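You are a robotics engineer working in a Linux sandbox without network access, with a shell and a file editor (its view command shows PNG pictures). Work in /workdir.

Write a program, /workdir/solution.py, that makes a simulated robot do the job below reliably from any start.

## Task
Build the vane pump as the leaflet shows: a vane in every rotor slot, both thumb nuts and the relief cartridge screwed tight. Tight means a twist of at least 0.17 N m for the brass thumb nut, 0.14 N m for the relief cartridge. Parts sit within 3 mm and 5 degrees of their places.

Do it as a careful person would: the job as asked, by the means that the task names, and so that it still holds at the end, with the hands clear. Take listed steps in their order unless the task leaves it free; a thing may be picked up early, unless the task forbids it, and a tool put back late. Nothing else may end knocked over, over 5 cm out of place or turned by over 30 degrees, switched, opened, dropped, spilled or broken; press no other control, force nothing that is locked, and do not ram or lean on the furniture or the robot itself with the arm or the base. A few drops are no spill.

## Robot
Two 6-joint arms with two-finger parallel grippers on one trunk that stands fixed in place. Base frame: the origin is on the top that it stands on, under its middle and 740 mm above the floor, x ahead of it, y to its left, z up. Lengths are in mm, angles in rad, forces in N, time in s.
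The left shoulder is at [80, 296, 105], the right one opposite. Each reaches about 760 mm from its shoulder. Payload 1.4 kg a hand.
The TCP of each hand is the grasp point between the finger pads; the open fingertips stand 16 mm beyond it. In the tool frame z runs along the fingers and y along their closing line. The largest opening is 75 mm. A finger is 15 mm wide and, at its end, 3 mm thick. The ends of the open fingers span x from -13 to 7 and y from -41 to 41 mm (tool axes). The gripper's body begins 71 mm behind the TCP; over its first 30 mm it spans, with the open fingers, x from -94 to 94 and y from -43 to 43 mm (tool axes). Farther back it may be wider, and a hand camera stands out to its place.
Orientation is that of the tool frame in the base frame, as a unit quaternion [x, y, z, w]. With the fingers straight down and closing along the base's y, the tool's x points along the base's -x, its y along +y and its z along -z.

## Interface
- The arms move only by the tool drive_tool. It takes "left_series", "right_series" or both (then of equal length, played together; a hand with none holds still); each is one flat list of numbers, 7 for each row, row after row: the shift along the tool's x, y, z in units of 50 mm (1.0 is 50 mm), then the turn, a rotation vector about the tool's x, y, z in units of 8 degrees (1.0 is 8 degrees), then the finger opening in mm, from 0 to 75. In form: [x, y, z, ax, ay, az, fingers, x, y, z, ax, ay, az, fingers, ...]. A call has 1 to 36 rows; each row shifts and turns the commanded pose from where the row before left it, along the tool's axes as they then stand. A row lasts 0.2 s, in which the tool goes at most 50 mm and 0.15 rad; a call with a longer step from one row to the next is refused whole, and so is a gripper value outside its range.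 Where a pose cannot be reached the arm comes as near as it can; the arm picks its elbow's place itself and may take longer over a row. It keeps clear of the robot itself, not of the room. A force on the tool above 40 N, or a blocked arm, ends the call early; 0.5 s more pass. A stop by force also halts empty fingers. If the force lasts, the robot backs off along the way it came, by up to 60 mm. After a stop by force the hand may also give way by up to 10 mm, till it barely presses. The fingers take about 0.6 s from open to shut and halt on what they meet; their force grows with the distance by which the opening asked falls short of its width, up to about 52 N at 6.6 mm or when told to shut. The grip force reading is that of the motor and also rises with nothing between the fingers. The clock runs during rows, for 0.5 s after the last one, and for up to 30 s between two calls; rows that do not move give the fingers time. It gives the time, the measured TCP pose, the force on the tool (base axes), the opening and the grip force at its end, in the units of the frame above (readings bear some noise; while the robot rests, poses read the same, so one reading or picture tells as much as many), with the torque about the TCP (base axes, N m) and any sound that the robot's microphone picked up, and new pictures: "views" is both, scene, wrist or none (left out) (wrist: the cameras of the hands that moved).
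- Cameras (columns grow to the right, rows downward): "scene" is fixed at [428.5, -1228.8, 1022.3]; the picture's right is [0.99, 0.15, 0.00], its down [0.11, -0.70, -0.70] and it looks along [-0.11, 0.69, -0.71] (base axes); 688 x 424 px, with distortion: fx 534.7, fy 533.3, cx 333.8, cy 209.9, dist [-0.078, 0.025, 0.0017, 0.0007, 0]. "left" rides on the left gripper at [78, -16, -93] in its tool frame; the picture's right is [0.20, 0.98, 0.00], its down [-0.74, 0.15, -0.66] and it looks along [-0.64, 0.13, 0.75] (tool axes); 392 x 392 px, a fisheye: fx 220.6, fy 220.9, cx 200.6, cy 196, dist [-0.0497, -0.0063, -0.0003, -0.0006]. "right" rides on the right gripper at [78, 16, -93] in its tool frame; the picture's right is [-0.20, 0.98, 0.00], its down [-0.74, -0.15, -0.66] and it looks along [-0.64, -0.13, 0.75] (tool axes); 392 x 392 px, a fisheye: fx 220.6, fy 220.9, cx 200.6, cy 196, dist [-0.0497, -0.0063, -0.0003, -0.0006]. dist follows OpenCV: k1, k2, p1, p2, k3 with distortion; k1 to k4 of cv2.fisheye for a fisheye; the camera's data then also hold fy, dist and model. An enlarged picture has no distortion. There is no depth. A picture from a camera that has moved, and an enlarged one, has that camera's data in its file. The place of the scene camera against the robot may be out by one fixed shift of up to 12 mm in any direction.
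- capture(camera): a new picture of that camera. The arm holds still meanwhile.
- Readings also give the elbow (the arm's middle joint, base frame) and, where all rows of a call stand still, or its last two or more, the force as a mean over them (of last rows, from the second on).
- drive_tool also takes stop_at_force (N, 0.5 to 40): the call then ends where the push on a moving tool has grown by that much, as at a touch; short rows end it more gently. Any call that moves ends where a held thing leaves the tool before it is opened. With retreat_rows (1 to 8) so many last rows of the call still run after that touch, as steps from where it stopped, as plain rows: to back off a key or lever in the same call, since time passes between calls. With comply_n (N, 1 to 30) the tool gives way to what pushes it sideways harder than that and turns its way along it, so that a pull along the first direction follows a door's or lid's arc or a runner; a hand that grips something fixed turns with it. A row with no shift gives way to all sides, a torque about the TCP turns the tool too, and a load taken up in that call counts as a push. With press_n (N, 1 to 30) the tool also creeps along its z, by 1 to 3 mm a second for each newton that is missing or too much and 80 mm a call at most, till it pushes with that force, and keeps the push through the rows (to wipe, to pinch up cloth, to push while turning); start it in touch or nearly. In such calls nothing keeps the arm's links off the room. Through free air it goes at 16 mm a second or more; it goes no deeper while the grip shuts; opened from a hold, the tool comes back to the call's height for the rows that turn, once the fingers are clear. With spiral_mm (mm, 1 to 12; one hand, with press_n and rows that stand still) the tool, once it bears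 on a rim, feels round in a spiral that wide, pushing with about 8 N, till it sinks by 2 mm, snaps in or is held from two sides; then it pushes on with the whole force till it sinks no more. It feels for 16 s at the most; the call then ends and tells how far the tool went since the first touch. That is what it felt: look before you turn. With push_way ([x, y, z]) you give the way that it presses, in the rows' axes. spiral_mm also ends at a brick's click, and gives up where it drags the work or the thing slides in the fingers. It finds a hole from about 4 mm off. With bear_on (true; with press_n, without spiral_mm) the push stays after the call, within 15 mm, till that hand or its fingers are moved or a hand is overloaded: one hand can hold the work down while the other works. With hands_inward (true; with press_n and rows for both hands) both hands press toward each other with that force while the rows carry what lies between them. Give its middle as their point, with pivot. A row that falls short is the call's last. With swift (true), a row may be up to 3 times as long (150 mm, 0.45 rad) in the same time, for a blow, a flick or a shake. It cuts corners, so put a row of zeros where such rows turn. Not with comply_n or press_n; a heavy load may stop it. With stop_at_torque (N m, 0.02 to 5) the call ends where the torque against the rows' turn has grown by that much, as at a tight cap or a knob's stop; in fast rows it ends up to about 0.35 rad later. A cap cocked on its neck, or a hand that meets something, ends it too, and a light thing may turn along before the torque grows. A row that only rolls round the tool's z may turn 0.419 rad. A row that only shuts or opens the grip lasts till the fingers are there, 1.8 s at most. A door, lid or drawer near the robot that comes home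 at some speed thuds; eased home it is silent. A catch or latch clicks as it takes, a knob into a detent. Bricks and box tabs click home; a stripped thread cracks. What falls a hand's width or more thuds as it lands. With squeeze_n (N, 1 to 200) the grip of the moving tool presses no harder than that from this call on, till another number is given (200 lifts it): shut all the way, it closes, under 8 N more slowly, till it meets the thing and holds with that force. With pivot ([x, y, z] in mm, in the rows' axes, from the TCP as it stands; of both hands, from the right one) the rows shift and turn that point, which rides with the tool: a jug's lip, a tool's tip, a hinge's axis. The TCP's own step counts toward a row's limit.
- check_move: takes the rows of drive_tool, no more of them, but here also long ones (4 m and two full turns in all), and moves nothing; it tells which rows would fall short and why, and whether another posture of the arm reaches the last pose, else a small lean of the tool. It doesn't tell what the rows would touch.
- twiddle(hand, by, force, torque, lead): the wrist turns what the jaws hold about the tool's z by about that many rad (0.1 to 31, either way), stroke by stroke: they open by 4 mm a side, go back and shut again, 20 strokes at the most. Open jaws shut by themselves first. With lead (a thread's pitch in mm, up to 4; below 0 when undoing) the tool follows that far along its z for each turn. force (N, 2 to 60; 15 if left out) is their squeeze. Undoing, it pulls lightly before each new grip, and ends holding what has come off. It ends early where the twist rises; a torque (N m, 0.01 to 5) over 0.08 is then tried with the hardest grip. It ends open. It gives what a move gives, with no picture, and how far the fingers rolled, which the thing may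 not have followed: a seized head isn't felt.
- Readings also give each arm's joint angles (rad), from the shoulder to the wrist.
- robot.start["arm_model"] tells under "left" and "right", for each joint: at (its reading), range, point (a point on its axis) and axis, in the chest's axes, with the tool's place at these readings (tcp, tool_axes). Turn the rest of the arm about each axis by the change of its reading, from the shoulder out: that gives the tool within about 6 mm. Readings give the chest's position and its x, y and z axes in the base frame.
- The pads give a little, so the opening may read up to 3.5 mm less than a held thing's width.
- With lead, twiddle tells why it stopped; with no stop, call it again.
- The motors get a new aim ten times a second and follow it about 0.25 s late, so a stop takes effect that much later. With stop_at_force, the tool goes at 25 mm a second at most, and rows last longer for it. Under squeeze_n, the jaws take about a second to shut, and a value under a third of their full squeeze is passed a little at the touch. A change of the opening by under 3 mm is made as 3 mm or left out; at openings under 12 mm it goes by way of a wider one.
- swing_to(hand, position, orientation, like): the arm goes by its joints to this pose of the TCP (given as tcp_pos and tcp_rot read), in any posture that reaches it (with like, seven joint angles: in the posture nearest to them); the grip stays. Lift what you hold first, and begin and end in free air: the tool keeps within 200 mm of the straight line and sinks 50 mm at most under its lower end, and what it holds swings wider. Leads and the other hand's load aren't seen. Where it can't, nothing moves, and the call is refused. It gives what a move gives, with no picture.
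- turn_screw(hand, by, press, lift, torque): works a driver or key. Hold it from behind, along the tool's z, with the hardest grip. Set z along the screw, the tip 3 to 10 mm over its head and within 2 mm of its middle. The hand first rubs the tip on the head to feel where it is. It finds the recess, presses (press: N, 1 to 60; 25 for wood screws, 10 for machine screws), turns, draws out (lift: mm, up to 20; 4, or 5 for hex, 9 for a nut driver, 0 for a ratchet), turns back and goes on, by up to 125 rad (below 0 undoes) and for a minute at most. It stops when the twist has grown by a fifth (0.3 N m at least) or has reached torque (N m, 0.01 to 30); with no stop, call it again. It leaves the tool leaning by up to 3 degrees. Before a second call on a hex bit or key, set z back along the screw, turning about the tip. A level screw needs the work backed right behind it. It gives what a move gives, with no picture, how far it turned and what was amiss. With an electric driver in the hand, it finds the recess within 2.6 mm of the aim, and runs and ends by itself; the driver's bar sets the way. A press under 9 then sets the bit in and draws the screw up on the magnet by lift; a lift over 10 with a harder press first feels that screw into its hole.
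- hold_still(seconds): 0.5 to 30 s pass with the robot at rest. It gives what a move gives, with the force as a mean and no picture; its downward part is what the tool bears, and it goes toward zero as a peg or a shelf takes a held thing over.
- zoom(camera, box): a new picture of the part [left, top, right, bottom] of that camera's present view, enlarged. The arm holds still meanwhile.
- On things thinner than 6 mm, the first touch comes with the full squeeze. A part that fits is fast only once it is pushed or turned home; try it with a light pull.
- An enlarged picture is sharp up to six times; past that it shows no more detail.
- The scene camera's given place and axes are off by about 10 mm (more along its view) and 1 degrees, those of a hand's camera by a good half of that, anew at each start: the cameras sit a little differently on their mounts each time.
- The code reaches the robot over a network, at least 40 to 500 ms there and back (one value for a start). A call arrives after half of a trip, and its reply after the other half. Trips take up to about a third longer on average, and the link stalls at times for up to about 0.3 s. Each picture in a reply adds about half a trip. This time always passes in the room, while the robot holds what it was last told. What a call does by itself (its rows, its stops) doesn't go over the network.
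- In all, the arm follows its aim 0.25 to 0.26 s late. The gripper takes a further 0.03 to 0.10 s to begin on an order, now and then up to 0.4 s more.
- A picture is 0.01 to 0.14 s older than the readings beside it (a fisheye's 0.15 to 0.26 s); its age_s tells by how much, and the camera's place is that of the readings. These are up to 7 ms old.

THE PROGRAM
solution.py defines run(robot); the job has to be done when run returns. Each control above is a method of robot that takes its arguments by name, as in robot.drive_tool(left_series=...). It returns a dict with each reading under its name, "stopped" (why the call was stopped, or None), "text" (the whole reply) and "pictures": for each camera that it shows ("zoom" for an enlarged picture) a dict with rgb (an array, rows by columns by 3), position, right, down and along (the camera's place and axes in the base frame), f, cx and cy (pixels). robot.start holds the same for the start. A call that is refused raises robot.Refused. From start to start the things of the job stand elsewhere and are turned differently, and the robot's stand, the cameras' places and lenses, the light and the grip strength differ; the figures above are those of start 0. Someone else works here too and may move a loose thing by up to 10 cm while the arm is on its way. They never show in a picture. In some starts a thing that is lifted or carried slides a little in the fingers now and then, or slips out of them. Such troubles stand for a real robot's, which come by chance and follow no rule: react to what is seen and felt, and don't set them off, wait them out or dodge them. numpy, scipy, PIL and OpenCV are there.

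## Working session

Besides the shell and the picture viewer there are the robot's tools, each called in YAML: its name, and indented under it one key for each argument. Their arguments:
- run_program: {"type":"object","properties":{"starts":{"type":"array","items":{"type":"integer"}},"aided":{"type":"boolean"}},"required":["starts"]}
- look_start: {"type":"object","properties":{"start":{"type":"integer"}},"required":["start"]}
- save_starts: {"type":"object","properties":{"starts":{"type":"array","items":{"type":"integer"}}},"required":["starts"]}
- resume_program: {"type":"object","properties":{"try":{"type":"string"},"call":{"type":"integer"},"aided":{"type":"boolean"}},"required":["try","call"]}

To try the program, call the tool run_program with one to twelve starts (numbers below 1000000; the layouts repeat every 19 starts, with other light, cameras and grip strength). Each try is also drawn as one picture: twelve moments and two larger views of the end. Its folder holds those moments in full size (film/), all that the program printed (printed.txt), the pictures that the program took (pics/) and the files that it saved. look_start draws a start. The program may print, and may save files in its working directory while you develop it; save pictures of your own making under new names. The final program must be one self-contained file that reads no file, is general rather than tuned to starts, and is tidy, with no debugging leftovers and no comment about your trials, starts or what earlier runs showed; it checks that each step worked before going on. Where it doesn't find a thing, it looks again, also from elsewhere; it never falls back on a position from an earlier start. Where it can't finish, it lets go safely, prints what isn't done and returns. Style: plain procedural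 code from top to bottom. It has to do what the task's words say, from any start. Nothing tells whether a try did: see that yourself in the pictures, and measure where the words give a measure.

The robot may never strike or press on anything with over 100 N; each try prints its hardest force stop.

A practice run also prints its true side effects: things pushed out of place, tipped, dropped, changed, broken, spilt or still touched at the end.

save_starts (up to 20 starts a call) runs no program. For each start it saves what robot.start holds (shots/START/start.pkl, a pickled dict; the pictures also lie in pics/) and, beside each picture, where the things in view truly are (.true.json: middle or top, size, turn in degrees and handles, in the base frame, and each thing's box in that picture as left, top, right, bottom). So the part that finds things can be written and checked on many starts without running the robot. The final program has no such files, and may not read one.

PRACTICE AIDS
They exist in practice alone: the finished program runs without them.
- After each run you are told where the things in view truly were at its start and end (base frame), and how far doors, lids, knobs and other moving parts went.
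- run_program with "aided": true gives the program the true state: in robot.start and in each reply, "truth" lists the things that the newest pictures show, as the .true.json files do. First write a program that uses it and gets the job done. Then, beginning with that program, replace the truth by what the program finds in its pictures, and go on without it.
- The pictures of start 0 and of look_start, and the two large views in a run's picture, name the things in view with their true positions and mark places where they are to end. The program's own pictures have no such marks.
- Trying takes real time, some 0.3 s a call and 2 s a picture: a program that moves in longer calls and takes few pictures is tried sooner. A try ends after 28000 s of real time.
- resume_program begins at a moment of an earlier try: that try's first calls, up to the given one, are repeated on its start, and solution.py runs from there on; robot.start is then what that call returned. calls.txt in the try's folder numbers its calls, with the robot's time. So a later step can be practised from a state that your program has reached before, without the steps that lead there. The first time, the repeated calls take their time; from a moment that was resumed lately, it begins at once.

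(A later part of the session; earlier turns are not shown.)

```bash
cd /workdir; cat src/d_arm.py src/e_plan.py
```

```text
# ---------------------------------------------------------------- the arms
# Joints, from the shoulder out: swing, shoulder, elbow, wrist pitch, wrist yaw, roll.

LOWEST = np.array([-2.5, -1.5, 0.32, -1.5, -1.5, -2.02])
HIGHEST = np.array([2.5, 2.0, 3.0, 1.505, 1.5, 2.02])
AXES = (2, 1, 1, 1, 0, 2)
UPPER_ARM, FOREARM, WRIST, HAND = 264., (245., 60.), 74., np.array([44., 0., 166.3])
FRICTION = np.array([5.5, 15.5, 12.5, 8.5, 9.5, 10.5]) / 1000  # how far a joint trails its command
BACKLASH = np.array([2.7, 1., 0.1, 1.1, 2., 2.2]) / 1000
STIFFNESS = np.array([80., 80., 80., 10., 10., 10.]) * 1000  # N mm / rad
HOME = np.array([0, 0.42, 1.28, 1.43, 0, 0])  # the posture in which the tool's place reads true
DOWN = rot_y(PI)

world = Record()


def other_arm(arm):
    return world.arms[arm is world.arms[0]]


def link_poses(arm, q):
    """The frames of the six joints, and last that of the tool."""
    frames = [shift(*arm.base) @ rot_z(q[0])]
    frames.append(frames[-1] @ shift(20) @ rot_y(q[1]))
    frames.append(frames[-1] @ shift(0, 0, UPPER_ARM) @ rot_y(q[2] - PI / 2))
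    frames.append(frames[-1] @ shift(FOREARM[0], 0, FOREARM[1]) @ rot_y(q[3] - PI / 2))
    frames.append(frames[-1] @ shift(0, 0, -WRIST) @ rot_x(q[4]))
    frames.append(frames[-1] @ rot_z(q[5]))
    return frames + [frames[-1] @ DOWN @ shift(*HAND)]


def tool_pose(arm, q):
    return link_poses(arm, q)[-1]


def joints_for(arm, T):
    """The joint angles that put the tool at T; not numbers where the arm is too short."""
    w = T[:3, 3] - T[:3, :3] @ HAND - arm.base
    swing = np.arctan2(w[1], w[0])
    M = rot_z(-swing) @ T @ DOWN
    pitch = np.arctan2(M[0, 2], M[2, 2])
    out, up = np.hypot(w[0], w[1]) - 20 + WRIST * sin(pitch), w[2] + WRIST * cos(pitch)
    fore = np.hypot(*FOREARM)
    bend = (out ** 2 + up ** 2 - UPPER_ARM ** 2 - fore ** 2) / (2 * UPPER_ARM * fore)
    if abs(bend) > 1:
        return np.full(6, np.nan)
    bend = np.arccos(bend)
    shoulder = np.arctan2(out, up) - np.arctan2(fore * sin(bend), UPPER_ARM + fore * cos(bend))
    elbow = bend + np.arctan2(FOREARM[1], FOREARM[0])
    return np.array([swing, shoulder, elbow, pitch + PI - shoulder - elbow,
                     -np.arcsin(np.clip(M[1, 2], -1, 1)), np.arctan2(M[1, 0], M[1, 1])])


def joint_torques(frames, point, force, first=0):
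    """What a force at a point of the arm, beyond joint number first, does to the joints up to it."""
    levers = np.array([point - F[:3, 3] for F in frames[:6]])
    axes = np.array([F[:3, k] for F, k in zip(frames, AXES)])
    return (np.cross(levers, force) * axes).sum(1) * (np.arange(6) <= first)


def joint_errors(arm, q, belief=None):
    """How far the true joint angles lie from those read: six offsets, and sag under the arm's weight."""
    errors = (world.belief if belief is None else belief)[arm.slots]
    frames = link_poses(arm, q)
    weights = [(1, (frames[1] + frames[2])[:3, 3] / 2, 12), (2, (frames[2] + frames[3])[:3, 3] / 2, 10),
               (4, frames[4][:3, 3], 9), (5, moved(frames[6], (-30, 0, -100)), 9)]
    load = sum(joint_torques(frames, point, -weight * UP, joint) for joint, point, weight in weights) / 1000
    return errors[:6] + load * [0, errors[6], errors[7], errors[8], errors[8], 0]


def true_joints(arm, belief=None):
    return arm.read - arm.play + joint_errors(arm, arm.read, belief)


def base_for(arm, belief=None):
    """Where the arm has to be thought to stand, for its joint errors to cancel at HOME."""
    return arm.foot + (tool_pose(arm, HOME) - tool_pose(arm, HOME + joint_errors(arm, HOME, belief)))[:3, 3]


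def hand_pose(arm, belief=None):
    T = tool_pose(arm, true_joints(arm, belief))
    return T if belief is None else shift(*base_for(arm, belief) - arm.base) @ T


def slack(arm, q):
    """How far the true angles q are from the nearest stop of a joint; below zero beyond it.

    An arm that is thought to stand off its foot meets the stops of its elbow and wrist early when it is stretched.
    """
    if np.isnan(q[0]):
        return -1.
    errors = world.belief[arm.slots]
    read = q - errors[:6] - np.array([0, 8, 0, 0, 0, 0]) * errors[6] - np.array([0, 0, 5.6, 0, 0, 0]) * errors[7]
    ahead, bend = (arm.base - arm.foot) @ [cos(q[0]), sin(q[0]), 0], max(q[2] - 0.24, 0.01)
    return min((read - LOWEST).min(), (HIGHEST - read).min(), (q - LOWEST).min() + 0.015, (HIGHEST - q).min() + 0.015,
               bend - np.sqrt(abs(ahead) / 120), HIGHEST[3] + 0.015 - q[3] - ahead / (740 * sin(bend / 2)))


def camera_pose(picture):
    axes = np.c_[picture['right'], picture['down'], picture['along']]
    return pose(picture['position'], Rotation.from_matrix(axes).as_rotvec())


def read_joints(arm, reply):
    """The joint angles of a reply, refined by the place of the tool that comes with them."""
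    j = reply[arm.name + '_joint angles']
    rough = np.array([-arm.side * j[0], j[1], j[3], j[4], arm.side * (j[5] - PI / 2), arm.side * j[6]])
    T = tool_pose(arm, rough)
    T[:3, 3] += 0.7 * (arm.base - arm.foot + reply[arm.name + '_tcp_pos'] - T[:3, 3])
    fine = joints_for(arm, T)
    return fine if abs(fine - rough).max() < 0.05 else rough


def take_reading(reply):
    world.reply = reply
    for arm in world.arms:
        q = read_joints(arm, reply)
        arm.play = np.clip(arm.play + q - arm.read, -BACKLASH, BACKLASH)
        arm.read, arm.width = q, reply[arm.name + '_width']
    return reply


def new_arm(name, side, start):
    foot = np.round(start['chest position']) + [60, 300 * side, 0]
    arm = Record(name=name, side=side, foot=foot, base=foot, grip=75., held=None, doubt=25., lessons=[], failures=[],
                 anchored=True, play=np.zeros(6), bias=np.zeros(6), heading=np.zeros(6), friction=FRICTION.copy(),
                 lens=start['pictures'][name], slots=slice(3, 12) if side > 0 else slice(12, 21))
    arm.read = arm.aim = read_joints(arm, start)
    arm.mount = inv(tool_pose(arm, arm.read)) @ camera_pose(arm.lens)
    return arm


def row_between(T, U, opening):
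    d = twist(inv(T) @ U)
    return [round(float(x), 7) for x in (*d[:3] / 50, *d[3:] / (8 * DEG), opening)]


def fell_short(reply):
    return 'out of reach' in reply['text']


def send(arm, aims, grip=None, **options):
    """Commands these joint angles one after another, in as many rows as it takes."""
    arm.grip = arm.grip if grip is None else float(np.clip(grip, 0, 75))
    rows, T = [], tool_pose(arm, arm.aim)
    for aim in aims:
        aim = np.clip(aim, LOWEST - 0.025, HIGHEST + 0.025)
        d = twist(inv(T) @ tool_pose(arm, aim))
        n = int(max(norm(d[:3]) / 42, norm(d[3:]) / 0.13)) + 1
        for k in range(1, n + 1):
            U = tool_pose(arm, arm.aim + (aim - arm.aim) * k / n)
            rows.append(row_between(T, U, arm.grip))
            T = U
        arm.aim = aim
    for k in range(0, len(rows), 36):
        series = {arm.name + '_series': sum(rows[k:k + 36], [])}
        reply = take_reading(world.robot.drive_tool(**series, **options))
        if reply['stopped']:
            anchor(arm)
            raise Trouble('the %s arm was stopped: %s' % (arm.name, reply['stopped']))
        if fell_short(reply):
            note('SHORT', arm.name, arm.read, (arm.aim - arm.read) * 1000, [key + ': ' + str(reply[key]) for key in reply if 'out of reach' in key])
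            anchor(arm)
            break
    return reply


def anchor(arm):
    """Sets the command to where the arm is, for the robot changes it where a move is stopped or falls short."""
    arm.aim = arm.read.clip(LOWEST, HIGHEST)
    T = shift(*arm.foot - arm.base) @ tool_pose(arm, arm.aim)
    try:
        world.robot.swing_to(hand=arm.name, position=T[:3, 3].tolist(), like=world.reply[arm.name + '_joint angles'],
                             orientation=Rotation.from_matrix(T[:3, :3]).as_quat().tolist())
        arm.anchored = True
    except world.robot.Refused as refusal:
        note('ANCHOR', arm.read, refusal)
        arm.anchored = False
    take_reading(world.robot.hold_still(seconds=0.5))


# ---------------------------------------------------------------- keeping clear of things
# An arm is taken as a set of balls (x, y, z, radius), and all else as convex solids whose faces
# look along BEARINGS.

BEARINGS = np.vstack([np.c_[circle(cos(a), n), np.full(n, sin(a))]
                      for a, n in ((0, 16), (29.2 * DEG, 8), (60 * DEG, 4), (PI / 2, 1))])
LEVERS = np.array([450, 450, 350, 260, 200, 110])  # how far a rad of each joint moves the hand
MARGIN = 14.
HOVER = 45.
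CLUTTER = 30.  # loose things stay below this height


def bounds(points, yaw=0., grow=0.):
    normals = BEARINGS @ rot_z(yaw)[:3, :3].T
    return np.c_[normals, -(points @ normals.T).max(0) - grow]


def level_bounds(z):
    return np.tile([0, 0, 1, -z], (len(BEARINGS), 1))


def balls_between(a, b, radius, n):
    return np.c_[np.linspace(a, b, n), np.full(n, radius)]


def moved_balls(T, balls):
    return np.c_[moved(T, balls[:, :3]), balls[:, 3]]


def ball_gap(a, b):
    return (norm(a[:, None, :3] - b[:, :3], axis=2) - a[:, 3:] - b[:, 3]).min()


def link_balls(arm, frames):
    """Balls for the base and upper arm (the first seven), the forearm and the wrist."""
    shoulder, elbow, pitch, yaw = (F[:3, 3] + share * (arm.foot - arm.base) for F, share in zip(frames[1:], (1, 0.5, 0, 0)))
    return np.vstack([[*arm.foot[:2], 85, 50], balls_between(shoulder, elbow, 46, 6), balls_between(elbow, pitch, 52, 6),
                      balls_between(pitch, yaw, 45, 2)])


def hand_balls(arm, opening, load=None):
    """Balls for the hand's body (the first 17), the fingers at this opening and the points of a load, in the tool frame."""
    rows = [[x, y, -76, 20] for x in (-74, -53, -32, -11) for y in (-27, 0, 27)]
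    rows += [[-48, 0, -112, 40], [-44, 0, -152, 38], [15, 0, -106, 20], [50, 0, -102, 20], [*arm.mount[:3, 3], 24]]
    finger = [[x, y, -55, 8] for x in np.linspace(-88, 0, 9) for y in (7, 19)] + [[-66, 11, -46, 8]]
    for z in (14.8, 11, 6, 0, -7, -14, -22, -32, -43):
        front, pad, outer, back = (np.interp(-z, -FINGER[:, 0], column) for column in FINGER.T[1:])
        for s in np.linspace(0, 1, int((front - back) / (4.5 + (16 - z) / 8)) + 2):
            r = max(1.2, (outer - pad) / 2 * (1 - 0.3 * s))
            finger.append([front - r / 2 + s * (back - front + r), pad + r, z, r])
    rows += [[x, side * (opening / 2 + y), z, r] for (x, y, z, r), side in product(finger, (-1, 1))]
    return np.vstack([rows] + ([] if load is None else [np.c_[load, np.zeros(len(load))]]))


def bulk_points(kind):
    """Points that fill the bulk of a thing."""
    corners = corners_of(kind.shape)
    ticks = [np.linspace(a, b, int((b - a) / 13) + 2) for a, b in zip(corners.min(0), corners.max(0))]
    points = np.array(list(product(*ticks)))
    points[:, :2] *= kind.radius / norm(points[:, :2], axis=1, keepdims=True).clip(kind.radius)
    return points


def room_for(arm, opening=None, but=(), floor=CLUTTER):
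    """What the arm has to keep clear of, apart from the things in but."""
    mast = np.vstack([np.c_[circle(r, x=x), np.full(24, z)] for x, z, r in ((0, 70, 48), (-60, 700, 30), (-300, 700, 30))])
    solids = [level_bounds(floor), bounds(mast)]
    foot = corners_of(solid((rectangle(76, 204), 3), (circle(42), 60)))
    solids += [bounds(foot + a.foot * [1, 1, 0]) for a in world.arms]
    for thing in world.things:
        if thing not in but and thing.in_hand is None:
            solids += [bounds(moved(thing.T, corners), yaw_of(thing.T), thing.doubt) for corners in thing.kind.blocks]
    other = other_arm(arm)
    frames = link_poses(other, true_joints(other))
    load = None if arm.held in (None, *but) else moved(arm.held.in_hand, bulk_points(arm.held.kind))
    return Record(planes=np.vstack(solids).astype(np.float32).T,
                  hand=hand_balls(arm, arm.width if opening is None else opening, load),
                  other=np.r_[link_balls(other, frames), moved_balls(frames[6], hand_balls(other, other.width)[:17]),
                              [[*moved(frames[6], (-15, y, -20)), 42] for y in (-30, 30)]])


def solid_gaps(balls, room):
    balls = balls.astype(np.float32)
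    depth = (balls[:, :3] @ room.planes[:3] + room.planes[3]).reshape(len(balls), -1, len(BEARINGS)).max(2)
    return (depth - balls[:, 3:]).min(0)


def gaps(arm, q, room, first=2):
    """How far the arm at q, from its ball number first on, is from each solid of the room, the other arm and itself."""
    frames = link_poses(arm, q)
    links, hand = link_balls(arm, frames), moved_balls(frames[6], room.hand)
    balls = np.r_[links[first:], hand]
    return np.r_[solid_gaps(balls, room), ball_gap(balls, room.other) - 40, ball_gap(hand, links[:6]) - 5]


def distance(a, b):
    return norm((a - b) * LEVERS)


def failures_near(arm, q):
    return sum(distance(q, bad) < 40 for bad in arm.failures)


def way_is_free(arm, a, b, room, ends):
    """Whether the straight way between joint angles keeps the margin, or gains it near the ends."""
    n = int(distance(a, b) / 14) + 2
    for k in sorted(range(n), key=lambda k: -(k & -k)):
        q = a + (b - a) * k / (n - 1)
        need = np.min([gap - 1.5 + 0.15 * max(distance(q, end) - 45, 0) for end, gap in ends], axis=0).clip(None, MARGIN)
        if (gaps(arm, q, room) < need).any():
            return False
    return True


def bearing_of(arm, point):
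    return np.arctan2(point[1] - arm.base[1], point[0] - arm.base[0])


def leant(arm, T, lean):
    """The tool's pose T, leant so that the fingers point away from the arm's base."""
    outward = shift(*T[:3, 3]) @ rot_z(bearing_of(arm, T[:3, 3]))
    return outward @ rot_y(-lean) @ inv(outward) @ T


def leaning(arm, T, otherwise):
    """The joint angles that put the tool at T, leaning it outward where they must."""
    postures = (joints_for(arm, leant(arm, T, lean)) for lean in np.arange(0, 0.9, 0.05))
    return next((q for q in postures if slack(arm, q) > 0), otherwise)


def raised(arm, q, height):
    return leaning(arm, shift(0, 0, height) @ tool_pose(arm, q), q)


def backed(arm, T, rise=0.):
    """The joint angles for the tool to hover over T."""
    return leaning(arm, shift(0, 0, rise) @ T @ shift(0, 0, -HOVER), joints_for(arm, T))


def permitted(arm, T, opening):
    """Whether the robot, which keeps clear of itself, lets the tool come down to T and move about there."""
    q = joints_for(arm, T)
    low, high = (p - joint_errors(arm, p) for p in (q, raised(arm, q, 60)))
    stops = [arm.aim, np.r_[0, high[1:]], high]
    poses = [tool_pose(arm, p) for a, b in zip(stops, stops[1:]) for p in np.linspace(a, b, 10, endpoint=False)]
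    tests = [tool_pose(arm, p + [swing, 0, 0, 0, 0, 0]) for p in (high, (high + low) / 2, low) for swing in (0.035, -0.035)]
    tests += [shift(x, y) @ tool_pose(arm, low) for x, y in circle(10, 6)]
    rows = [row_between(A, B, opening) for A, B in zip(poses + tests, poses[1:] + tests)]
    text = world.robot.check_move(**{arm.name + '_series': sum(rows, [])})['text']
    short = text.split('(')[0].replace(',', ' ').split()
    return not any(str(len(rows) - k) in short for k in range(len(tests)))


def tucked(swing, roll=0.):
    return np.array([swing, -0.42, 1.82, 1.42, 0, roll])


def route(arm, goal, start=None):
    """Joint angles by way of which the arm gets to the goal, or None."""
    start = true_joints(arm) if start is None else start
    room = room_for(arm)
    ends = [(q, gaps(arm, q, room)) for q in (start, goal)]
    stops = [[q, *(raised(arm, q, h) for h in (25, 55, 100)), tucked(q[0], q[5]), tucked(q[0])] for q in (start, goal)]
    lift = max(tool_pose(arm, q)[2, 3] for q in (start, goal))
    for q, own in zip((start, goal), stops):
        own += [raised(arm, q, lift + h - tool_pose(arm, q)[2, 3]) for h in (0, 25)]
    chance = np.random.default_rng(0)
    known = {}

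    def free(a, b):
        key = a.tobytes() + b.tobytes()
        if key not in known:
            known[key] = way_is_free(arm, a, b, room, ends)
        return known[key]

    for _ in range(4):
        ways = [[start, a, b, goal] for a, b in product(*stops)]
        for way in sorted(ways, key=lambda way: sum(map(distance, way, way[1:]))):
            if free(*way[:2]) and free(*way[2:]) and free(*way[1:3]):
                return [b for a, b in zip(way, way[1:]) if distance(a, b) > 0.5]
        for own in stops:
            guesses = [own[chance.integers(len(own))] + chance.normal(0, [0.3, 0.3, 0.3, 0.3, 0.15, 0.6]) for _ in range(10)]
            own += [q for q in guesses if slack(arm, q) > 0]
    return None


# ---------------------------------------------------------------- moving
# The joints trail their command by their friction, so the command is put ahead by that much.

def load_droop(arm, q):
    """How far the weight of the held thing pulls the joints from their command."""
    if arm.held is None:
        return 0
    frames = link_poses(arm, q)
    return joint_torques(frames, frames[6][:3, 3], -arm.held.kind.weight * UP, 5) / STIFFNESS


def follow(arm, path, grip=None, **options):
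    """Moves through a list of true joint angles, a row for each."""
    aims, last = [], true_joints(arm)
    for q in path:
        arm.heading = np.where(abs(q - last) > 3e-4, np.sign(q - last), arm.heading)
        lead = arm.bias + arm.heading * (arm.friction + BACKLASH)
        aims.append(q - joint_errors(arm, q) - load_droop(arm, q) + lead)
        last = q
    return send(arm, aims, grip, **options)


def sweep(arm, way, grip):
    """Moves through the joint angles of a way, easing in and out of each leg. Tells whether all went as commanded."""
    path, anchored = [true_joints(arm)], arm.anchored
    for q in way:
        leg = q - path[-1]
        n = int(max(distance(path[-1], q) / 42, abs(leg).max() / 0.12)) + 2
        path += [path[-1] + leg * sin(PI / 2 * (k + 1) / (n + 1)) ** 2 / sin(PI / 2 * n / (n + 1)) ** 2 for k in range(n)]
    if fell_short(follow(arm, path[1:] + path[-1:], grip)):
        return False
    if anchored and abs(arm.read - arm.aim - load_droop(arm, path[-1])).max() < 0.06:
        return True
    anchor(arm)
    return False


def travel(arm, goal, grip=None):
    """Moves through free air to the true joint angles goal, and learns how the joints trail."""
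    for _ in range(3):
        start = true_joints(arm)
        way = None if np.isnan(goal[0]) else route(arm, goal)
        if way is None:
            raise Trouble('the %s arm finds no free way' % arm.name)
        if sweep(arm, way, grip):
            last_leg = goal - [start, start, *way][-2]
            short = (goal - true_joints(arm)).clip(-0.012, 0.012) * (abs(last_leg) > 0.04)
            arm.bias = arm.bias + 0.12 * short
            arm.friction = (arm.friction + 0.06 * short * arm.heading).clip(0.6 * FRICTION, 1.5 * FRICTION)
            return
    arm.failures.append(goal)
    raise Trouble('the %s arm fell short' % arm.name)


def line(arm, T, step=10., grip=None, start=None, **options):
    """Moves the tool straight to T, by so many mm a row."""
    start = hand_pose(arm) if start is None else start
    d = twist(inv(start) @ T)
    n = int(max(norm(d[:3]), 80 * norm(d[3:])) / step) + 1
    path = [joints_for(arm, blend(start, T, k / n)) for k in range(1, n + 1)]
    if np.isnan(path).any():
        raise Trouble('a place is beyond the reach of the %s arm' % arm.name)
    return follow(arm, path + path[-1:], grip, **options)


def nudge(arm, step, boost=0., rows=2):
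    """Moves some joints by small true angles and leaves the others slack."""
    heading = np.sign(step)
    arm.heading = np.where(heading, heading, arm.heading)
    lead = heading * (arm.friction * (1 + boost) + BACKLASH) - arm.play * abs(heading)
    rest = arm.read + arm.bias - load_droop(arm, arm.read)
    return send(arm, [rest + lead + step * min(k + 1, rows - 1) / (rows - 1) for k in range(rows)])


JOINT_SETS = [np.flatnonzero(used) for used in product((0, 1), repeat=6) if 0 < sum(used) < 6]


def settle(arm, goal, point, tolerance, tries=10):
    """Nudges the joints till a point of the tool is where it would be at the true angles goal.

    tolerance is how far it may be off sideways and in height (mm), in tilt and in turn (rad).
    Returns the miss that is left, in tolerances.
    """
    frames = link_poses(arm, goal)
    axes = np.array([F[:3, k] for F, k in zip(frames, AXES)])
    levers = moved(frames[6], point) - [F[:3, 3] for F in frames[:6]]
    J = np.r_[np.cross(axes, levers).T, axes.T] / np.repeat(tolerance, (2, 1, 2, 1))[:, None]
    boost = np.zeros(6)
    for k in range(tries):
        before = true_joints(arm)
        miss = J @ (goal - before)
        if norm(miss) < 1 + (k / tries) ** 2:
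            break
        if norm(miss) > 25:
            raise Trouble('the %s hand is far from where it was sent' % arm.name)
        plans = [(joints, np.linalg.lstsq(J[:, joints], miss, rcond=None)[0]) for joints in JOINT_SETS]
        joints, angles = min(plans, key=lambda p: norm(J[:, p[0]] @ p[1] - miss) ** 2 + norm(J[:, p[0]] * 0.0012) ** 2
                             + (p[1] @ p[1]) * 300)
        step = np.zeros(6)
        step[joints] = angles
        nudge(arm, step, boost * (np.sign(step) == arm.heading))
        boost = np.where((true_joints(arm) - before) * step < 0.3 * step ** 2, boost + 0.2, 0)
    return norm(J @ (goal - true_joints(arm)))


def set_grip(arm, opening, **options):
    return send(arm, [arm.aim], opening, **options)
```

```bash
cd /workdir; cat src/f_look.py src/g_find.py
```

```text
# ---------------------------------------------------------------- taking pictures

def lens_pixels(lens, rays):
    """Where rays (x / z, y / z) fall in a camera's own, distorted picture."""
    K = np.array([[lens['f'], 0, lens['cx']], [0, lens['fy'], lens['cy']], [0, 0, 1]])
    rays = np.array(rays, float).reshape(1, -1, 2)
    if lens['model'] == 'fisheye':
        return cv2.fisheye.distortPoints(rays, K, np.array(lens['dist'], float))[0]
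    points = np.c_[rays[0], np.ones(rays.shape[1])]
    return cv2.projectPoints(points, np.zeros(3), np.zeros(3), K, np.array(lens['dist'], float))[0][:, 0]


def lens_rays(lens, pixels):
    K = np.array([[lens['f'], 0, lens['cx']], [0, lens['fy'], lens['cy']], [0, 0, 1]])
    undistort = cv2.fisheye.undistortPoints if lens['model'] == 'fisheye' else cv2.undistortPoints
    return undistort(np.array(pixels, float).reshape(1, -1, 2), K, np.array(lens['dist'], float)).reshape(-1, 2)


def enlarge(name, lens, camera, points):
    """An enlarged picture of just that part of a camera's view in which the points lie."""
    d = moved(inv(camera), points)
    rays = (d[:, :2] / np.maximum(d[:, 2:], 1)).clip(-1.9, 1.9)
    middle, half = (rays.min(0) + rays.max(0)) / 2, np.maximum(np.ptp(rays, axis=0) / 2, 0.05)
    if lens['model'] == 'fisheye':
        half = half.max()
    wanted = np.r_[middle - half, middle + half]
    last = np.array(lens['rgb'].shape[1::-1]) - 1.
    box = lens_pixels(lens, wanted).ravel()
    for _ in range(40):
        box = np.r_[box[:2].clip(0, last - 20), box[2:].clip(20, last)]
        got = lens_rays(lens, box[[[0, 1], [2, 1], [2, 3], [0, 3]]])
        box = box + 0.6 * lens['f'] * (np.arctan(wanted) - np.arctan(np.r_[got.min(0), got.max(0)]))
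    low = box[:2].clip(0, last - 20)
    box = np.r_[low, box[2:].clip(low + 20, last)]
    reply = world.robot.zoom(camera=name, box=[float(x) for x in box])
    return make_view(reply['pictures']['zoom'], camera)


def look(arm, points, hand=None):
    """A picture of the points by the hand's camera; hand is the tool's pose in the points' frame."""
    return enlarge(arm.name, arm.lens, (hand_pose(arm) if hand is None else hand) @ arm.mount, points)


def box_points(T, size):
    return moved(T, np.array(list(product((-0.5, 0.5), repeat=3))) * size)


def calibrate_mount(arm):
    """Finds where the hand's camera truly sits from the outlines of the fingers at two openings."""
    sights = []
    for opening in (25, 75):
        send(arm, [arm.aim] * 3, grip=opening)
        fingers = fingers_shape(arm.width)
        for y in (0,) if opening < 50 else (-42, 42):
            view = look(arm, box_points(shift(0, y, -5), (10, 55, 60)), np.eye(4))
            sights.append((view, fingers, ()))
    spread = (8, 5, 8, 0.006, 0.006, 0.006)
    along = arm.mount[:3, 2]
    fits = [fit(sights, shift(*(depth * along)), spread, (30, 20, 14, 10, 7, 5, 3, 2, 1.3, 0.9), np.eye(4))
            for depth in (0, 10, -10)]
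    best = max(fits, key=lambda f: f.score)
    if best.score > 0.4:
        arm.mount = inv(best.T) @ arm.mount


# ---------------------------------------------------------------- learning the arms' errors
# world.belief holds the pump's x, y and yaw, then nine errors for each arm. Each sight of the pump,
# or of a thing that stands level on the table, corrects it.

USUAL_ERRORS = [0, -0.015, 0.005, 0, 0, 0, 0.001, 0, 0.005]
ERROR_SPREAD = [0.01, 0.018, 0.025, 0.055, 0.028, 0.048, 0.001, 0.004, 0.004]
MODEL_NOISE = np.diag([0.5, 0.5, 0.5, 0.003, 0.003, 0.003]) ** 2


def pump_pose(belief=None):
    x, y, yaw = (world.belief if belief is None else belief)[:3]
    return shift(x, y) @ rot_z(yaw)


def levelled(T, z=0.):
    return shift(*T[:2, 3], z) @ rot_z(yaw_of(T))


def believe(belief, covariance):
    world.belief, world.belief_cov = belief, covariance
    for arm in world.arms:
        arm.base = base_for(arm)


def learn(arm, found, expected, rows=range(6)):
    """Corrects the belief by a fit made from the arm's present pose; expected(belief, T) is where the thing is."""
    in_hand, rows = inv(hand_pose(arm)) @ found.T, list(rows)
    if any(n >= len(rows) and distance(q, arm.read) < 60 for n, q in arm.lessons):
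        return True

    def miss(belief):
        T = hand_pose(arm, belief) @ in_hand
        return twist(inv(expected(belief, T)) @ T)[rows]

    belief, P = world.belief, world.belief_cov
    noise = (4 * found.cov + MODEL_NOISE)[np.ix_(rows, rows)]
    for _ in range(3):
        now = miss(belief)
        H = np.array([(miss(belief + 1e-5 * e) - now) / 1e-5 for e in np.eye(len(belief))]).T
        surprise = now + H @ (world.belief - belief)
        weight = inv(H @ P @ H.T + noise)
        belief = world.belief - P @ H.T @ weight @ surprise
    if surprise @ weight @ surprise > 12 * len(rows):
        return False
    believe(belief, P - P @ H.T @ weight @ H @ P)
    found.T = hand_pose(arm) @ in_hand
    arm.lessons.append((len(rows), arm.read))
    return True


# ---------------------------------------------------------------- looking at things

def new_thing(kind, T, doubt):
    """doubt is how far (mm) the thing may be from T. A thing in a holder has its seat in the holder's frame."""
    thing = Record(kind=kind, T=T, doubt=doubt, rest=T[2, 3], in_hand=None, holder=None, seat=None, fitted=False,
                   seen_by=None)
    world.things.append(thing)
    return thing


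def things_of(kind):
    return [thing for thing in world.things if thing.kind.name == kind.name]


def seen_at(arm, thing, T, doubt=0.):
    thing.T, thing.doubt, thing.seen_by = T, doubt, arm
    for other in world.things:
        if other.holder is thing:
            seen_at(arm, other, T @ other.seat, doubt)


def vanes_in(thing):
    """The vanes that stand in the thing, if it is their holder."""
    return [vane for vane in things_of(VANE) if thing in things_of(HOLDER) and vane.holder is thing and vane.in_hand is None]


def screens_for(arm, thing=None):
    """The shapes that may hide the thing from the hand's camera."""
    hand = hand_pose(arm)
    if arm.held is not None:
        arm.held.T = hand @ arm.held.in_hand
    others = [t for t in world.things if t not in (thing, *vanes_in(thing)) and t.kind is not COVER and t.doubt < 12]
    screens = [placed(hand, fingers_shape(arm.width))]
    for other in others:  # the ring's solid has no bore, so it is kept below the top of the rotor in it
        over = max(0., (other.T - thing.T)[2, 3]) if other.kind is RING and thing in fitted(ROTOR) else 0.
        screens.append(placed(shift(0, 0, -2.5 * other.fitted - over) @ other.T, unmarked(other.kind.shape)))
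    return screens


def points_of(thing, grow=0.):
    corners = corners_of(thing.kind.shape)
    return moved(thing.T, np.vstack([corners + grow * way for way in np.r_[np.eye(3), -np.eye(3)]]))


def view_joints(arm, point, away, lean=0., side=0., roll=0.):
    """The joint angles from which the camera sees the point from so far away, if they are free."""
    in_tool = arm.mount[:3, 3] + away * unit(np.array([-0.5, 0.1 * arm.side, 0.86]))
    T = shift(*point) @ rot_z(bearing_of(arm, point)) @ rot_y(-lean) @ rot_x(side) @ rot_z(roll) @ DOWN @ shift(*-in_tool)
    q = joints_for(arm, T)
    if slack(arm, q) < 0.01 + arm.doubt / 300 or failures_near(arm, q) or gaps(arm, q, room_for(arm)).min() < MARGIN:
        return None
    tall = [placed(t.T, unmarked(t.kind.shape)) for t in world.things
            if t.kind is LEAFLET or t.kind is PUMP and norm(point[:2] - t.T[:2, 3]) > 60]
    return None if hidden((T @ arm.mount)[:3, 3], np.array([point]), joined(*tall).solids)[0] else q


def go_to_view(arm, point, away, rolls=(0, 0.8, -0.8, 1.6, -1.6)):
    """Brings the camera to about so far from the point, as upright as it can. Tells whether it could."""
    for farther, lean, roll in product((1, 1.2, 1.5, 1.9, 2.4), (0, 0.15, 0.3, 0.5, 0.7), rolls):
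        q = view_joints(arm, point, away * farther, lean, 0, roll)
        if q is not None and route(arm, q) is not None:
            travel(arm, q)
            return True
    return False


def merit(found, length):
    """The score of a fit, less if not so long a stretch of its edges shows."""
    return found.score * min(found.length / length, 1)


def best_fit(sights, starts, spread, widths=(5, 3, 2, 1.3, 0.9, 0.7), length=1.):
    return max((fit(sights, T, spread, widths) for T in starts), key=lambda found: merit(found, length))


def sight_pump(arm):
    """Measures where the pump is against the hand, and learns from it. Tells whether it was seen."""
    pump = world.pump
    pump.T = pump_pose()
    view = look(arm, points_of(pump, 3 + min(pump.doubt + arm.doubt, 25)))
    screens = screens_for(arm, pump)
    sights, T = [(view, PUMP.shape, screens)], pump_pose()
    found = fit(sights, T, (4, 4, 4, 0.03, 0.03, 0.03), (8, 5, 3, 2, 1.3, 0.9, 0.7))
    if found.score < 0.33 or arm.doubt > 3:
        starts = [U for z in (0, -arm.doubt / 3, arm.doubt / 3)
                  for _, U in search(view, PUMP.shape, shift(0, 0, z) @ T, 15 + pump.doubt + arm.doubt,
                                     np.arange(-3, 4) * 2.5 * DEG, 1.5, screens, 1)]
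        found = best_fit(sights, starts + [found.T], (10, 10, 15, 0.06, 0.06, 0.06), (14, 10, 7, 5, 3, 2, 1.3, 0.9, 0.7))
    note('pump', arm, view, found, T)
    if found.score < 0.25 or not learn(arm, found, lambda belief, T: pump_pose(belief)):
        return False
    seen_at(arm, pump, found.T)
    arm.doubt /= 3
    return True


def colours_at(view, T, points):
    return sample(view.rgb, project(view, moved(T, points))).astype(float)


def vane_shows(view, T, in_pocket):
    """Whether the picture is brick red where the top of a vane at T would be. By a pocket, a dark red will do."""
    red, green, blue = np.median(colours_at(view, T, list(product((-4, -2, 0, 2, 4), (-0.7, 0, 0.7), (23.5,)))), axis=0)
    note('red', red - 2 * green + blue, (red + 4) / (green + 4))
    return red + 4 > 1.17 * (green + 4) if in_pocket else red - 2 * green + blue > 10


def sight_thing(arm, thing, radius=10., turn=0.1, view=None):
    """Measures a thing that stands level on the table or in its holder. Tells whether it is there."""
    if thing in vanes_in(thing.holder):
        view = look(arm, points_of(thing, 38))
        return sight_thing(arm, thing.holder, radius, turn / 2, view) and vane_shows(view, thing.T, True)
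    kind, T = thing.kind, levelled(thing.T, thing.T[2, 3] if thing.seen_by is arm or thing.rest is None else thing.rest)
    view = view or look(arm, points_of(thing, radius))
    shape, screens = joined(kind.shape, *[placed(vane.seat, VANE.shape) for vane in vanes_in(thing)]), screens_for(arm, thing)
    grain = max(0.3, 1.5 * norm(view.T[:3, 3] - T[:3, 3]) / view.f)
    steps = int(min(turn, kind.period / 2) * kind.radius / (2 * grain))
    turns = np.arange(-steps, steps + 1) * 2 * grain / kind.radius
    starts = [U @ spin for _, U in search(view, shape, T, radius, turns, grain, screens, 2) for spin in kind.spins]
    spread = (3, 3, 2.5, 0.1 if kind is LYING_CARTRIDGE else 0.012, 0.012, 0.1)
    found = best_fit([(view, shape, screens)], starts, spread, (7, 5, 3, 2, 1.3, 0.9, 0.7))
    note(kind.name, arm, view, found, thing.T)
    if found.score < 0.22:
        return False
    if kind is LYING_CARTRIDGE:
        found.T = found.T @ rot_x(-np.arctan2(found.T[2, 1], found.T[2, 2]))
    found.T = found.T @ rot_z(kind.period * round(wrap(yaw_of(T) - yaw_of(found.T)) / kind.period))
    if thing.rest is not None:
        learn(arm, found, lambda belief, T: levelled(T, thing.rest), (2, 4) if kind.upright else (2, 3, 4))
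    seen_at(arm, thing, found.T, max(0., (norm((view.T - T)[:3, 3]) - 220) / 35))
    for twin in things_of(kind):
        if twin is not thing and twin.holder is None and norm((twin.T - thing.T)[:3, 3]) < kind.radius + twin.doubt:
            world.things.remove(twin)
    return True


def lose(thing):
    """Forgets a thing and what it holds, so that it is looked for again."""
    world.things = [other for other in world.things if thing not in (other, other.holder)]
    world.last_seen = thing.T[:3, 3] * [1, 1, 0]
    if thing.holder is not None and thing.holder.kind is HOLDER:
        thing.holder.doubt = 10.


def sight_or_lose(arm, thing, radius, turn=0.1):
    if not sight_thing(arm, thing, radius, turn):
        if not thing.fitted:
            lose(thing)
        raise Trouble('the %s is not where it was' % thing.kind.name)


def holds(arm):
    """Whether the thing that was taken still keeps the fingers apart."""
    return arm.width > 0.5 * arm.held.gripped


def sight_held(arm, known=True, least=0.1):
    """Measures how the held thing sits in the fingers; the fit has to score at least least.

    If that is known, it is taken to sit as before or to have slid down, unless another pose fits clearly better.
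    """
    if not holds(arm):
        raise Trouble('the %s has slipped out' % arm.held.kind.name)
    thing, hand = arm.held, hand_pose(arm)
    thing.T = hand @ thing.in_hand
    pads = hand @ shift(0, 0, 12) @ rot_y(np.arctan2(-hand[2, 0], -hand[2, 2]))
    view = look(arm, points_of(thing, 5))
    fingers = [placed(hand, fingers_shape(arm.width))]
    sights = [[(view, placed(inv(pads) @ thing.T @ spin, thing.kind.shape), fingers)] for spin in thing.kind.spins]
    widths, spread = (10, 7, 5, 3, 2, 1.3, 0.9, 0.7), (1.5, 0.5, 1.5, 0.015, 0.06, 0.03)
    length = 0.75 * fit(sights[0], pads, spread, (0.7,)).length + 1
    fits = [(0., best_fit(sight, [pads @ shift(x, 0, x) for x in (0, 1.5, -1.5)], spread, widths, length)) for sight in sights]
    for sight, z in product(sights if known else (), (0, 2, 4, 6)):
        fits.append((0.06 if z else 0.08, fit(sight, pads @ shift(0, 0, z), (0.1, 0.1, 0.7, 0.002, 0.004, 0.002))))
    if max(found.score for _, found in fits) < 0.3 or abs(arm.width - thing.gripped) > 2:
        far = [pads @ shift(x, 0, z) @ rot_y(a) for x, z, a in product((-4, 0, 4), (0, 4, 8), (-0.2, 0, 0.2))]
        far += [pads @ rot_z(a) for a in (-0.36, -0.18, 0.18, 0.36) if thing.kind is not VANE]
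        rough = best_fit(sights[0], far, (3, 0.5, 3, 0.06, 0.15, 0.1), (20, 14) + widths, length)
        fits += [(-0.08, fit(sight, rough.T, spread, widths)) for sight in sights]
    found = max(fits, key=lambda pair: pair[0] + merit(pair[1], length))[1]
    T = found.T @ inv(pads) @ thing.T
    note('held ' + thing.kind.name, arm, view, Record(T=T, score=found.score, length=found.length), thing.T)
    if found.score < least:
        raise Trouble('the %s does not sit in the fingers as it should' % thing.kind.name)
    thing.T, thing.in_hand, thing.gripped = T, inv(hand) @ T, arm.width


def calibrate_arm(arm):
    """Looks at the pump from several sides."""
    middle = moved(world.pump.T, (20, 0, 40))
    for away, side, roll in ((300, 0, 0), (260, 0, 1.1), (250, 0.2, -1.1), (240, -0.2, 0.3), (235, 0, 1.9), (235, 0, -1.9)):
        q = next((q for lean in (0, 0.15, 0.3, 0.5, 0.7) for far in (1, 1.3)
                  if (q := view_joints(arm, middle, away * far, lean, side, roll)) is not None), None)
        if q is not None and route(arm, q) is not None:
            travel(arm, q)
            sight_pump(arm)
    if arm.doubt > 10:
        raise Trouble('the %s camera does not see the pump' % arm.name)


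def note(*_):
    pass


# ---------------------------------------------------------------- finding things

def blobs(mask, least):
    """The area and middle of each patch of the mask, largest first."""
    _, _, stats, middles = cv2.connectedComponentsWithStats(mask.astype(np.uint8))
    return [(stats[k, 4], middles[k]) for k in np.argsort(-stats[:, 4]) if k and stats[k, 4] > least]


def pumps_in(view, screens):
    """Fits the pump to each blue patch that lies before the robot."""
    centre, grain = np.array([350., 0.]), 4.
    rgb, real = top_view(view, centre, 400, 30, grain)
    r, g, b = np.moveaxis(rgb.astype(float), 2, 0)
    blue = cv2.morphologyEx((real & (b > 1.6 * r + 6) & (b > g)).astype(np.uint8), cv2.MORPH_CLOSE, np.ones((3, 3)))
    places = [centre + middle * grain - 400 for area, middle in blobs(blue, 60) if area < 2500]
    return [best_fit([(view, PUMP.shape, screens)],
                     [T for _, T in search(view, PUMP.shape, shift(*p), 60, np.arange(48) * 7.5 * DEG, 2.5, screens)],
                     (20, 20, 15, 0.04, 0.04, 0.1), (5, 3, 2, 1.3, 0.9)) for p in places[:4]]


def leaflet_in(view, screens, T, radius):
    starts = [U for x in (-radius, radius) for _, U in
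              search(view, LEAFLET.shape, T @ shift(x / 2), radius, np.arange(-7, 8) * 3 * DEG, 4., screens)]
    return best_fit([(view, LEAFLET.shape, screens)], starts, (20, 20, 10, 0.02, 0.02, 0.1), (6, 4, 3, 2, 1.5))


def wide_view(arm):
    camera = hand_pose(arm) @ arm.mount
    return look(arm, moved(camera, np.c_[rectangle(190, 190), np.full(4, 100)]))


def scene_view(points):
    return enlarge('scene', world.scene, camera_pose(world.scene), points)


def find_pump_and_leaflet():
    """Looks over the bench with all three cameras, with the arms drawn in."""
    for ahead in (0, 250, -250):
        sights = []
        for arm in world.arms:
            travel(arm, tucked(bearing_of(arm, (380, ahead))))
        for arm in world.arms:
            sights.append((wide_view(arm), screens_for(arm)))
        sights.append((scene_view(box_points(shift(450, ahead, 130), (500, 700, 260))), []))
        pumps = [found for view, screens in sights for found in pumps_in(view, screens) if found.length > 250]
        pump = max(pumps, key=lambda found: found.score, default=None)
        if pump is None or pump.score < 0.26:
            continue
        leaflets = [leaflet_in(view, screens, levelled(pump.T) @ shift(0, 210), 80) for view, screens in sights]
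        note('first', sights, pumps, leaflets)
        leaflet = max(leaflets, key=lambda found: merit(found, 800))
        if leaflet.score > 0.2:
            world.belief[:3] = *pump.T[:2, 3], yaw_of(pump.T)
            world.pump = new_thing(PUMP, pump_pose(), 30.)
            world.leaflet = new_thing(LEAFLET, levelled(leaflet.T), 40.)
            return
    raise Trouble('the pump and its leaflet were not found')


def sight_leaflet(arm):
    leaflet = world.leaflet
    travel(arm, survey_joints(bearing_of(arm, leaflet.T[:3, 3]), True))
    view = wide_view(arm)
    found = leaflet_in(view, screens_for(arm, leaflet), leaflet.T, 40)
    note('leaflet', arm, view, found, leaflet.T)
    if found.score > 0.2:
        leaflet.T, leaflet.doubt = levelled(found.T), 10.


# What is looked for on the bench: the kind, how many there are, the least score of its fit, the area
# (mm²) of its patch, and by how much that is redder, bluer and brighter than the bench (as logarithms).
SOUGHT = [(PLATE, 1, 0.3, (1200, 7000), lambda red, blue, light: (red > 0.12) & (blue < -0.12)),
          (NUT, 2, 0.23, (130, 1400), lambda red, blue, light: (red > 0.1) & (blue < -0.17)),
          (LYING_CARTRIDGE, 1, 0.28, (130, 2200), lambda red, blue, light: (red > 0.55) & (blue > -0.2)),
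          (HOLDER, 1, 0.39, (5000, 17000), lambda red, blue, light: (red > 0.07) & (blue > -0.2)),
          (BLOCK, 1, 0.52, (1200, 5000), lambda red, blue, light: (red > 0.07) & (blue > 0.02) & (light > 0.05)),
          (RING, 1, 0.38, (1800, 11000), lambda red, blue, light: (red < 0.3) & (light < -0.5)),
          (ROTOR, 1, 0.36, (600, 4500), lambda red, blue, light: (red > 0.04) & (red < 0.35) & (blue > 0.02) | (light < -0.45)),
          (COVER, 1, 0.37, (1200, 7500), lambda red, blue, light: (blue - red > 0.1) & (light > -0.6))]
BENCH, CELL = 700, 3.5  # the half width of the bench as it is mapped round an arm, and the map's grain


def survey_joints(swing, far):
    return np.array([swing, -0.4, 1.4, 1.42, 0, 0]) if far else tucked(swing)


def missing(kind):
    number = next(number for sought, number, *_ in SOUGHT if sought.name == kind.name)
    return number - len(things_of(kind))


def bench_map(arm, view):
    """The places of the bench as this view shows them from above, their tints, and which of them show."""
    centre = view.T[:2, 3] + 300 * unit(view.T[:2, 2])
    rgb, real = top_view(view, centre, BENCH, 10, CELL)
    ticks = (np.arange(len(real)) - len(real) // 2) * CELL
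    places = np.dstack([*np.meshgrid(centre[0] + ticks, centre[1] + ticks), np.full(real.shape, 10.)])
    real &= (project(view, places)[..., 1] < 0.7 * len(view.rgb)) & (norm(places - view.T[:3, 3], axis=2) < 950)
    real &= np.min([norm(places - a.base, axis=2) for a in world.arms], axis=0) < 850
    tall = [placed(t.T, unmarked(t.kind.shape)) for t in world.things if t.kind in (PUMP, LEAFLET) or t.fitted]
    behind = np.zeros_like(real)
    behind[real] = hidden(view.T[:3, 3], places[real] - 6 * UP, joined(screens_for(arm)[0], *tall).solids)
    real &= cv2.dilate(behind.astype(np.uint8), np.ones((5, 5))) == 0
    filled = np.where(real[..., None], rgb, np.median(rgb[real], axis=0) if real.any() else 0).astype(np.uint8)
    bench = cv2.medianBlur(filled, 61) + 6.
    red, green, blue = np.moveaxis(np.log((filled + 6.) / bench), 2, 0)
    return places, (red - green, blue - green, green), real & (bench[..., 1] > 1.02 * bench[..., ::2].max(2))


def identify(arm, kind, place):
    """Fits a thing of this kind, turned any way, to an enlarged picture of the place."""
    T, radius = shift(*place[:2], kind.rest), 12 + kind.radius / 3
    view = look(arm, box_points(shift(*place), (2 * kind.radius + radius, 2 * kind.radius + radius, 30)))
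    screens = screens_for(arm)
    grain = max(kind.radius / 50, 1.5 * norm(view.T[:3, 3] - place) / view.f)
    turns = np.arange(0, kind.period, 2 * grain / kind.radius)
    starts = [U @ spin for _, U in search(view, kind.shape, T, radius, turns, grain, screens) for spin in kind.spins]
    spread = (5, 5, 3 + arm.doubt / 3, 0.1 if kind.upright else 0.02, 0.02, 0.1)
    found = best_fit([(view, kind.shape, screens)], starts, spread, (7, 5, 3, 2, 1.3, 0.9, 0.7))
    note('? ' + kind.name, arm, view, found, T)
    return view, found


def spot_things(arm):
    """Looks for the missing things from where the arm is."""
    wide = wide_view(arm)
    note('wide', arm, wide, Record(T=np.eye(4), score=0, length=0), np.eye(4))
    places, tints, real = bench_map(arm, wide)
    for kind, _, score, (least, most), has_tint in SOUGHT:
        mask = cv2.morphologyEx((has_tint(*tints) & real).astype(np.uint8), cv2.MORPH_CLOSE, np.ones((3, 3)))
        mask = cv2.morphologyEx(mask, cv2.MORPH_OPEN, np.ones((2, 2)))
        for area, middle in blobs(mask, least / CELL ** 2):
            place = places[round(middle[1]), round(middle[0])]
            taken = any(norm(t.T[:2, 3] - place[:2]) < 0.5 * t.kind.radius + 12 + 25 * (t.kind is kind)
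                        for t in world.things[2:])
            if area * CELL ** 2 > most or taken or not missing(kind):
                continue
            view, found = identify(arm, kind, place)
            if found.score > score and found.length > 150:
                doubt = 2 + arm.doubt + norm(view.T[:3, 3] - place) / 50
                new_thing(kind, levelled(found.T, kind.rest), doubt)


def survey(arm, kinds):
    """Looks all round till none of these kinds is missing."""
    for far, swing in product((False, True), (0.3, -0.5, -1.3, -2., 1.1)):
        q = survey_joints(arm.side * swing, far)
        if any(map(missing, kinds)) and gaps(arm, q, room_for(arm)).min() > MARGIN and route(arm, q) is not None:
            travel(arm, q)
            spot_things(arm)


def count_vanes(arm, holder):
    """Notes the vanes that stand in the holder. It looks from more sides while some are missing."""
    for rolls in ((0, 0.8, -0.8), (1.6, 0.8), (-1.6, -0.8)):
        if (len(things_of(VANE)) < 8 and go_to_view(arm, holder.T[:3, 3], 230, rolls)
                and sight_thing(arm, holder, 20, 0.1)):
            view = look(arm, points_of(holder, 20))
            for S in IN_POCKET:
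                known = any(np.allclose(S[:, 3], vane.seat[:, 3]) for vane in vanes_in(holder))
                if not known and vane_shows(view, holder.T @ S, True):
                    vane = new_thing(VANE, holder.T @ S, 0.)
                    vane.holder, vane.seat, vane.rest, vane.seen_by = holder, S, S[2, 3], arm


def prepare(robot):
    world.robot, world.things, world.last_seen, world.scene = robot, [], None, robot.start['pictures']['scene']
    world.arms = [new_arm('left', 1, robot.start), new_arm('right', -1, robot.start)]
    believe(np.r_[0, 0, 0, USUAL_ERRORS, USUAL_ERRORS], np.diag(np.r_[40, 40, 0.1, ERROR_SPREAD, ERROR_SPREAD] ** 2))
    take_reading(robot.start)


def ready_arms():
    for arm in world.arms:
        travel(arm, raised(arm, true_joints(arm), 25))
        travel(arm, tucked(arm.read[0]))
        calibrate_mount(arm)
```

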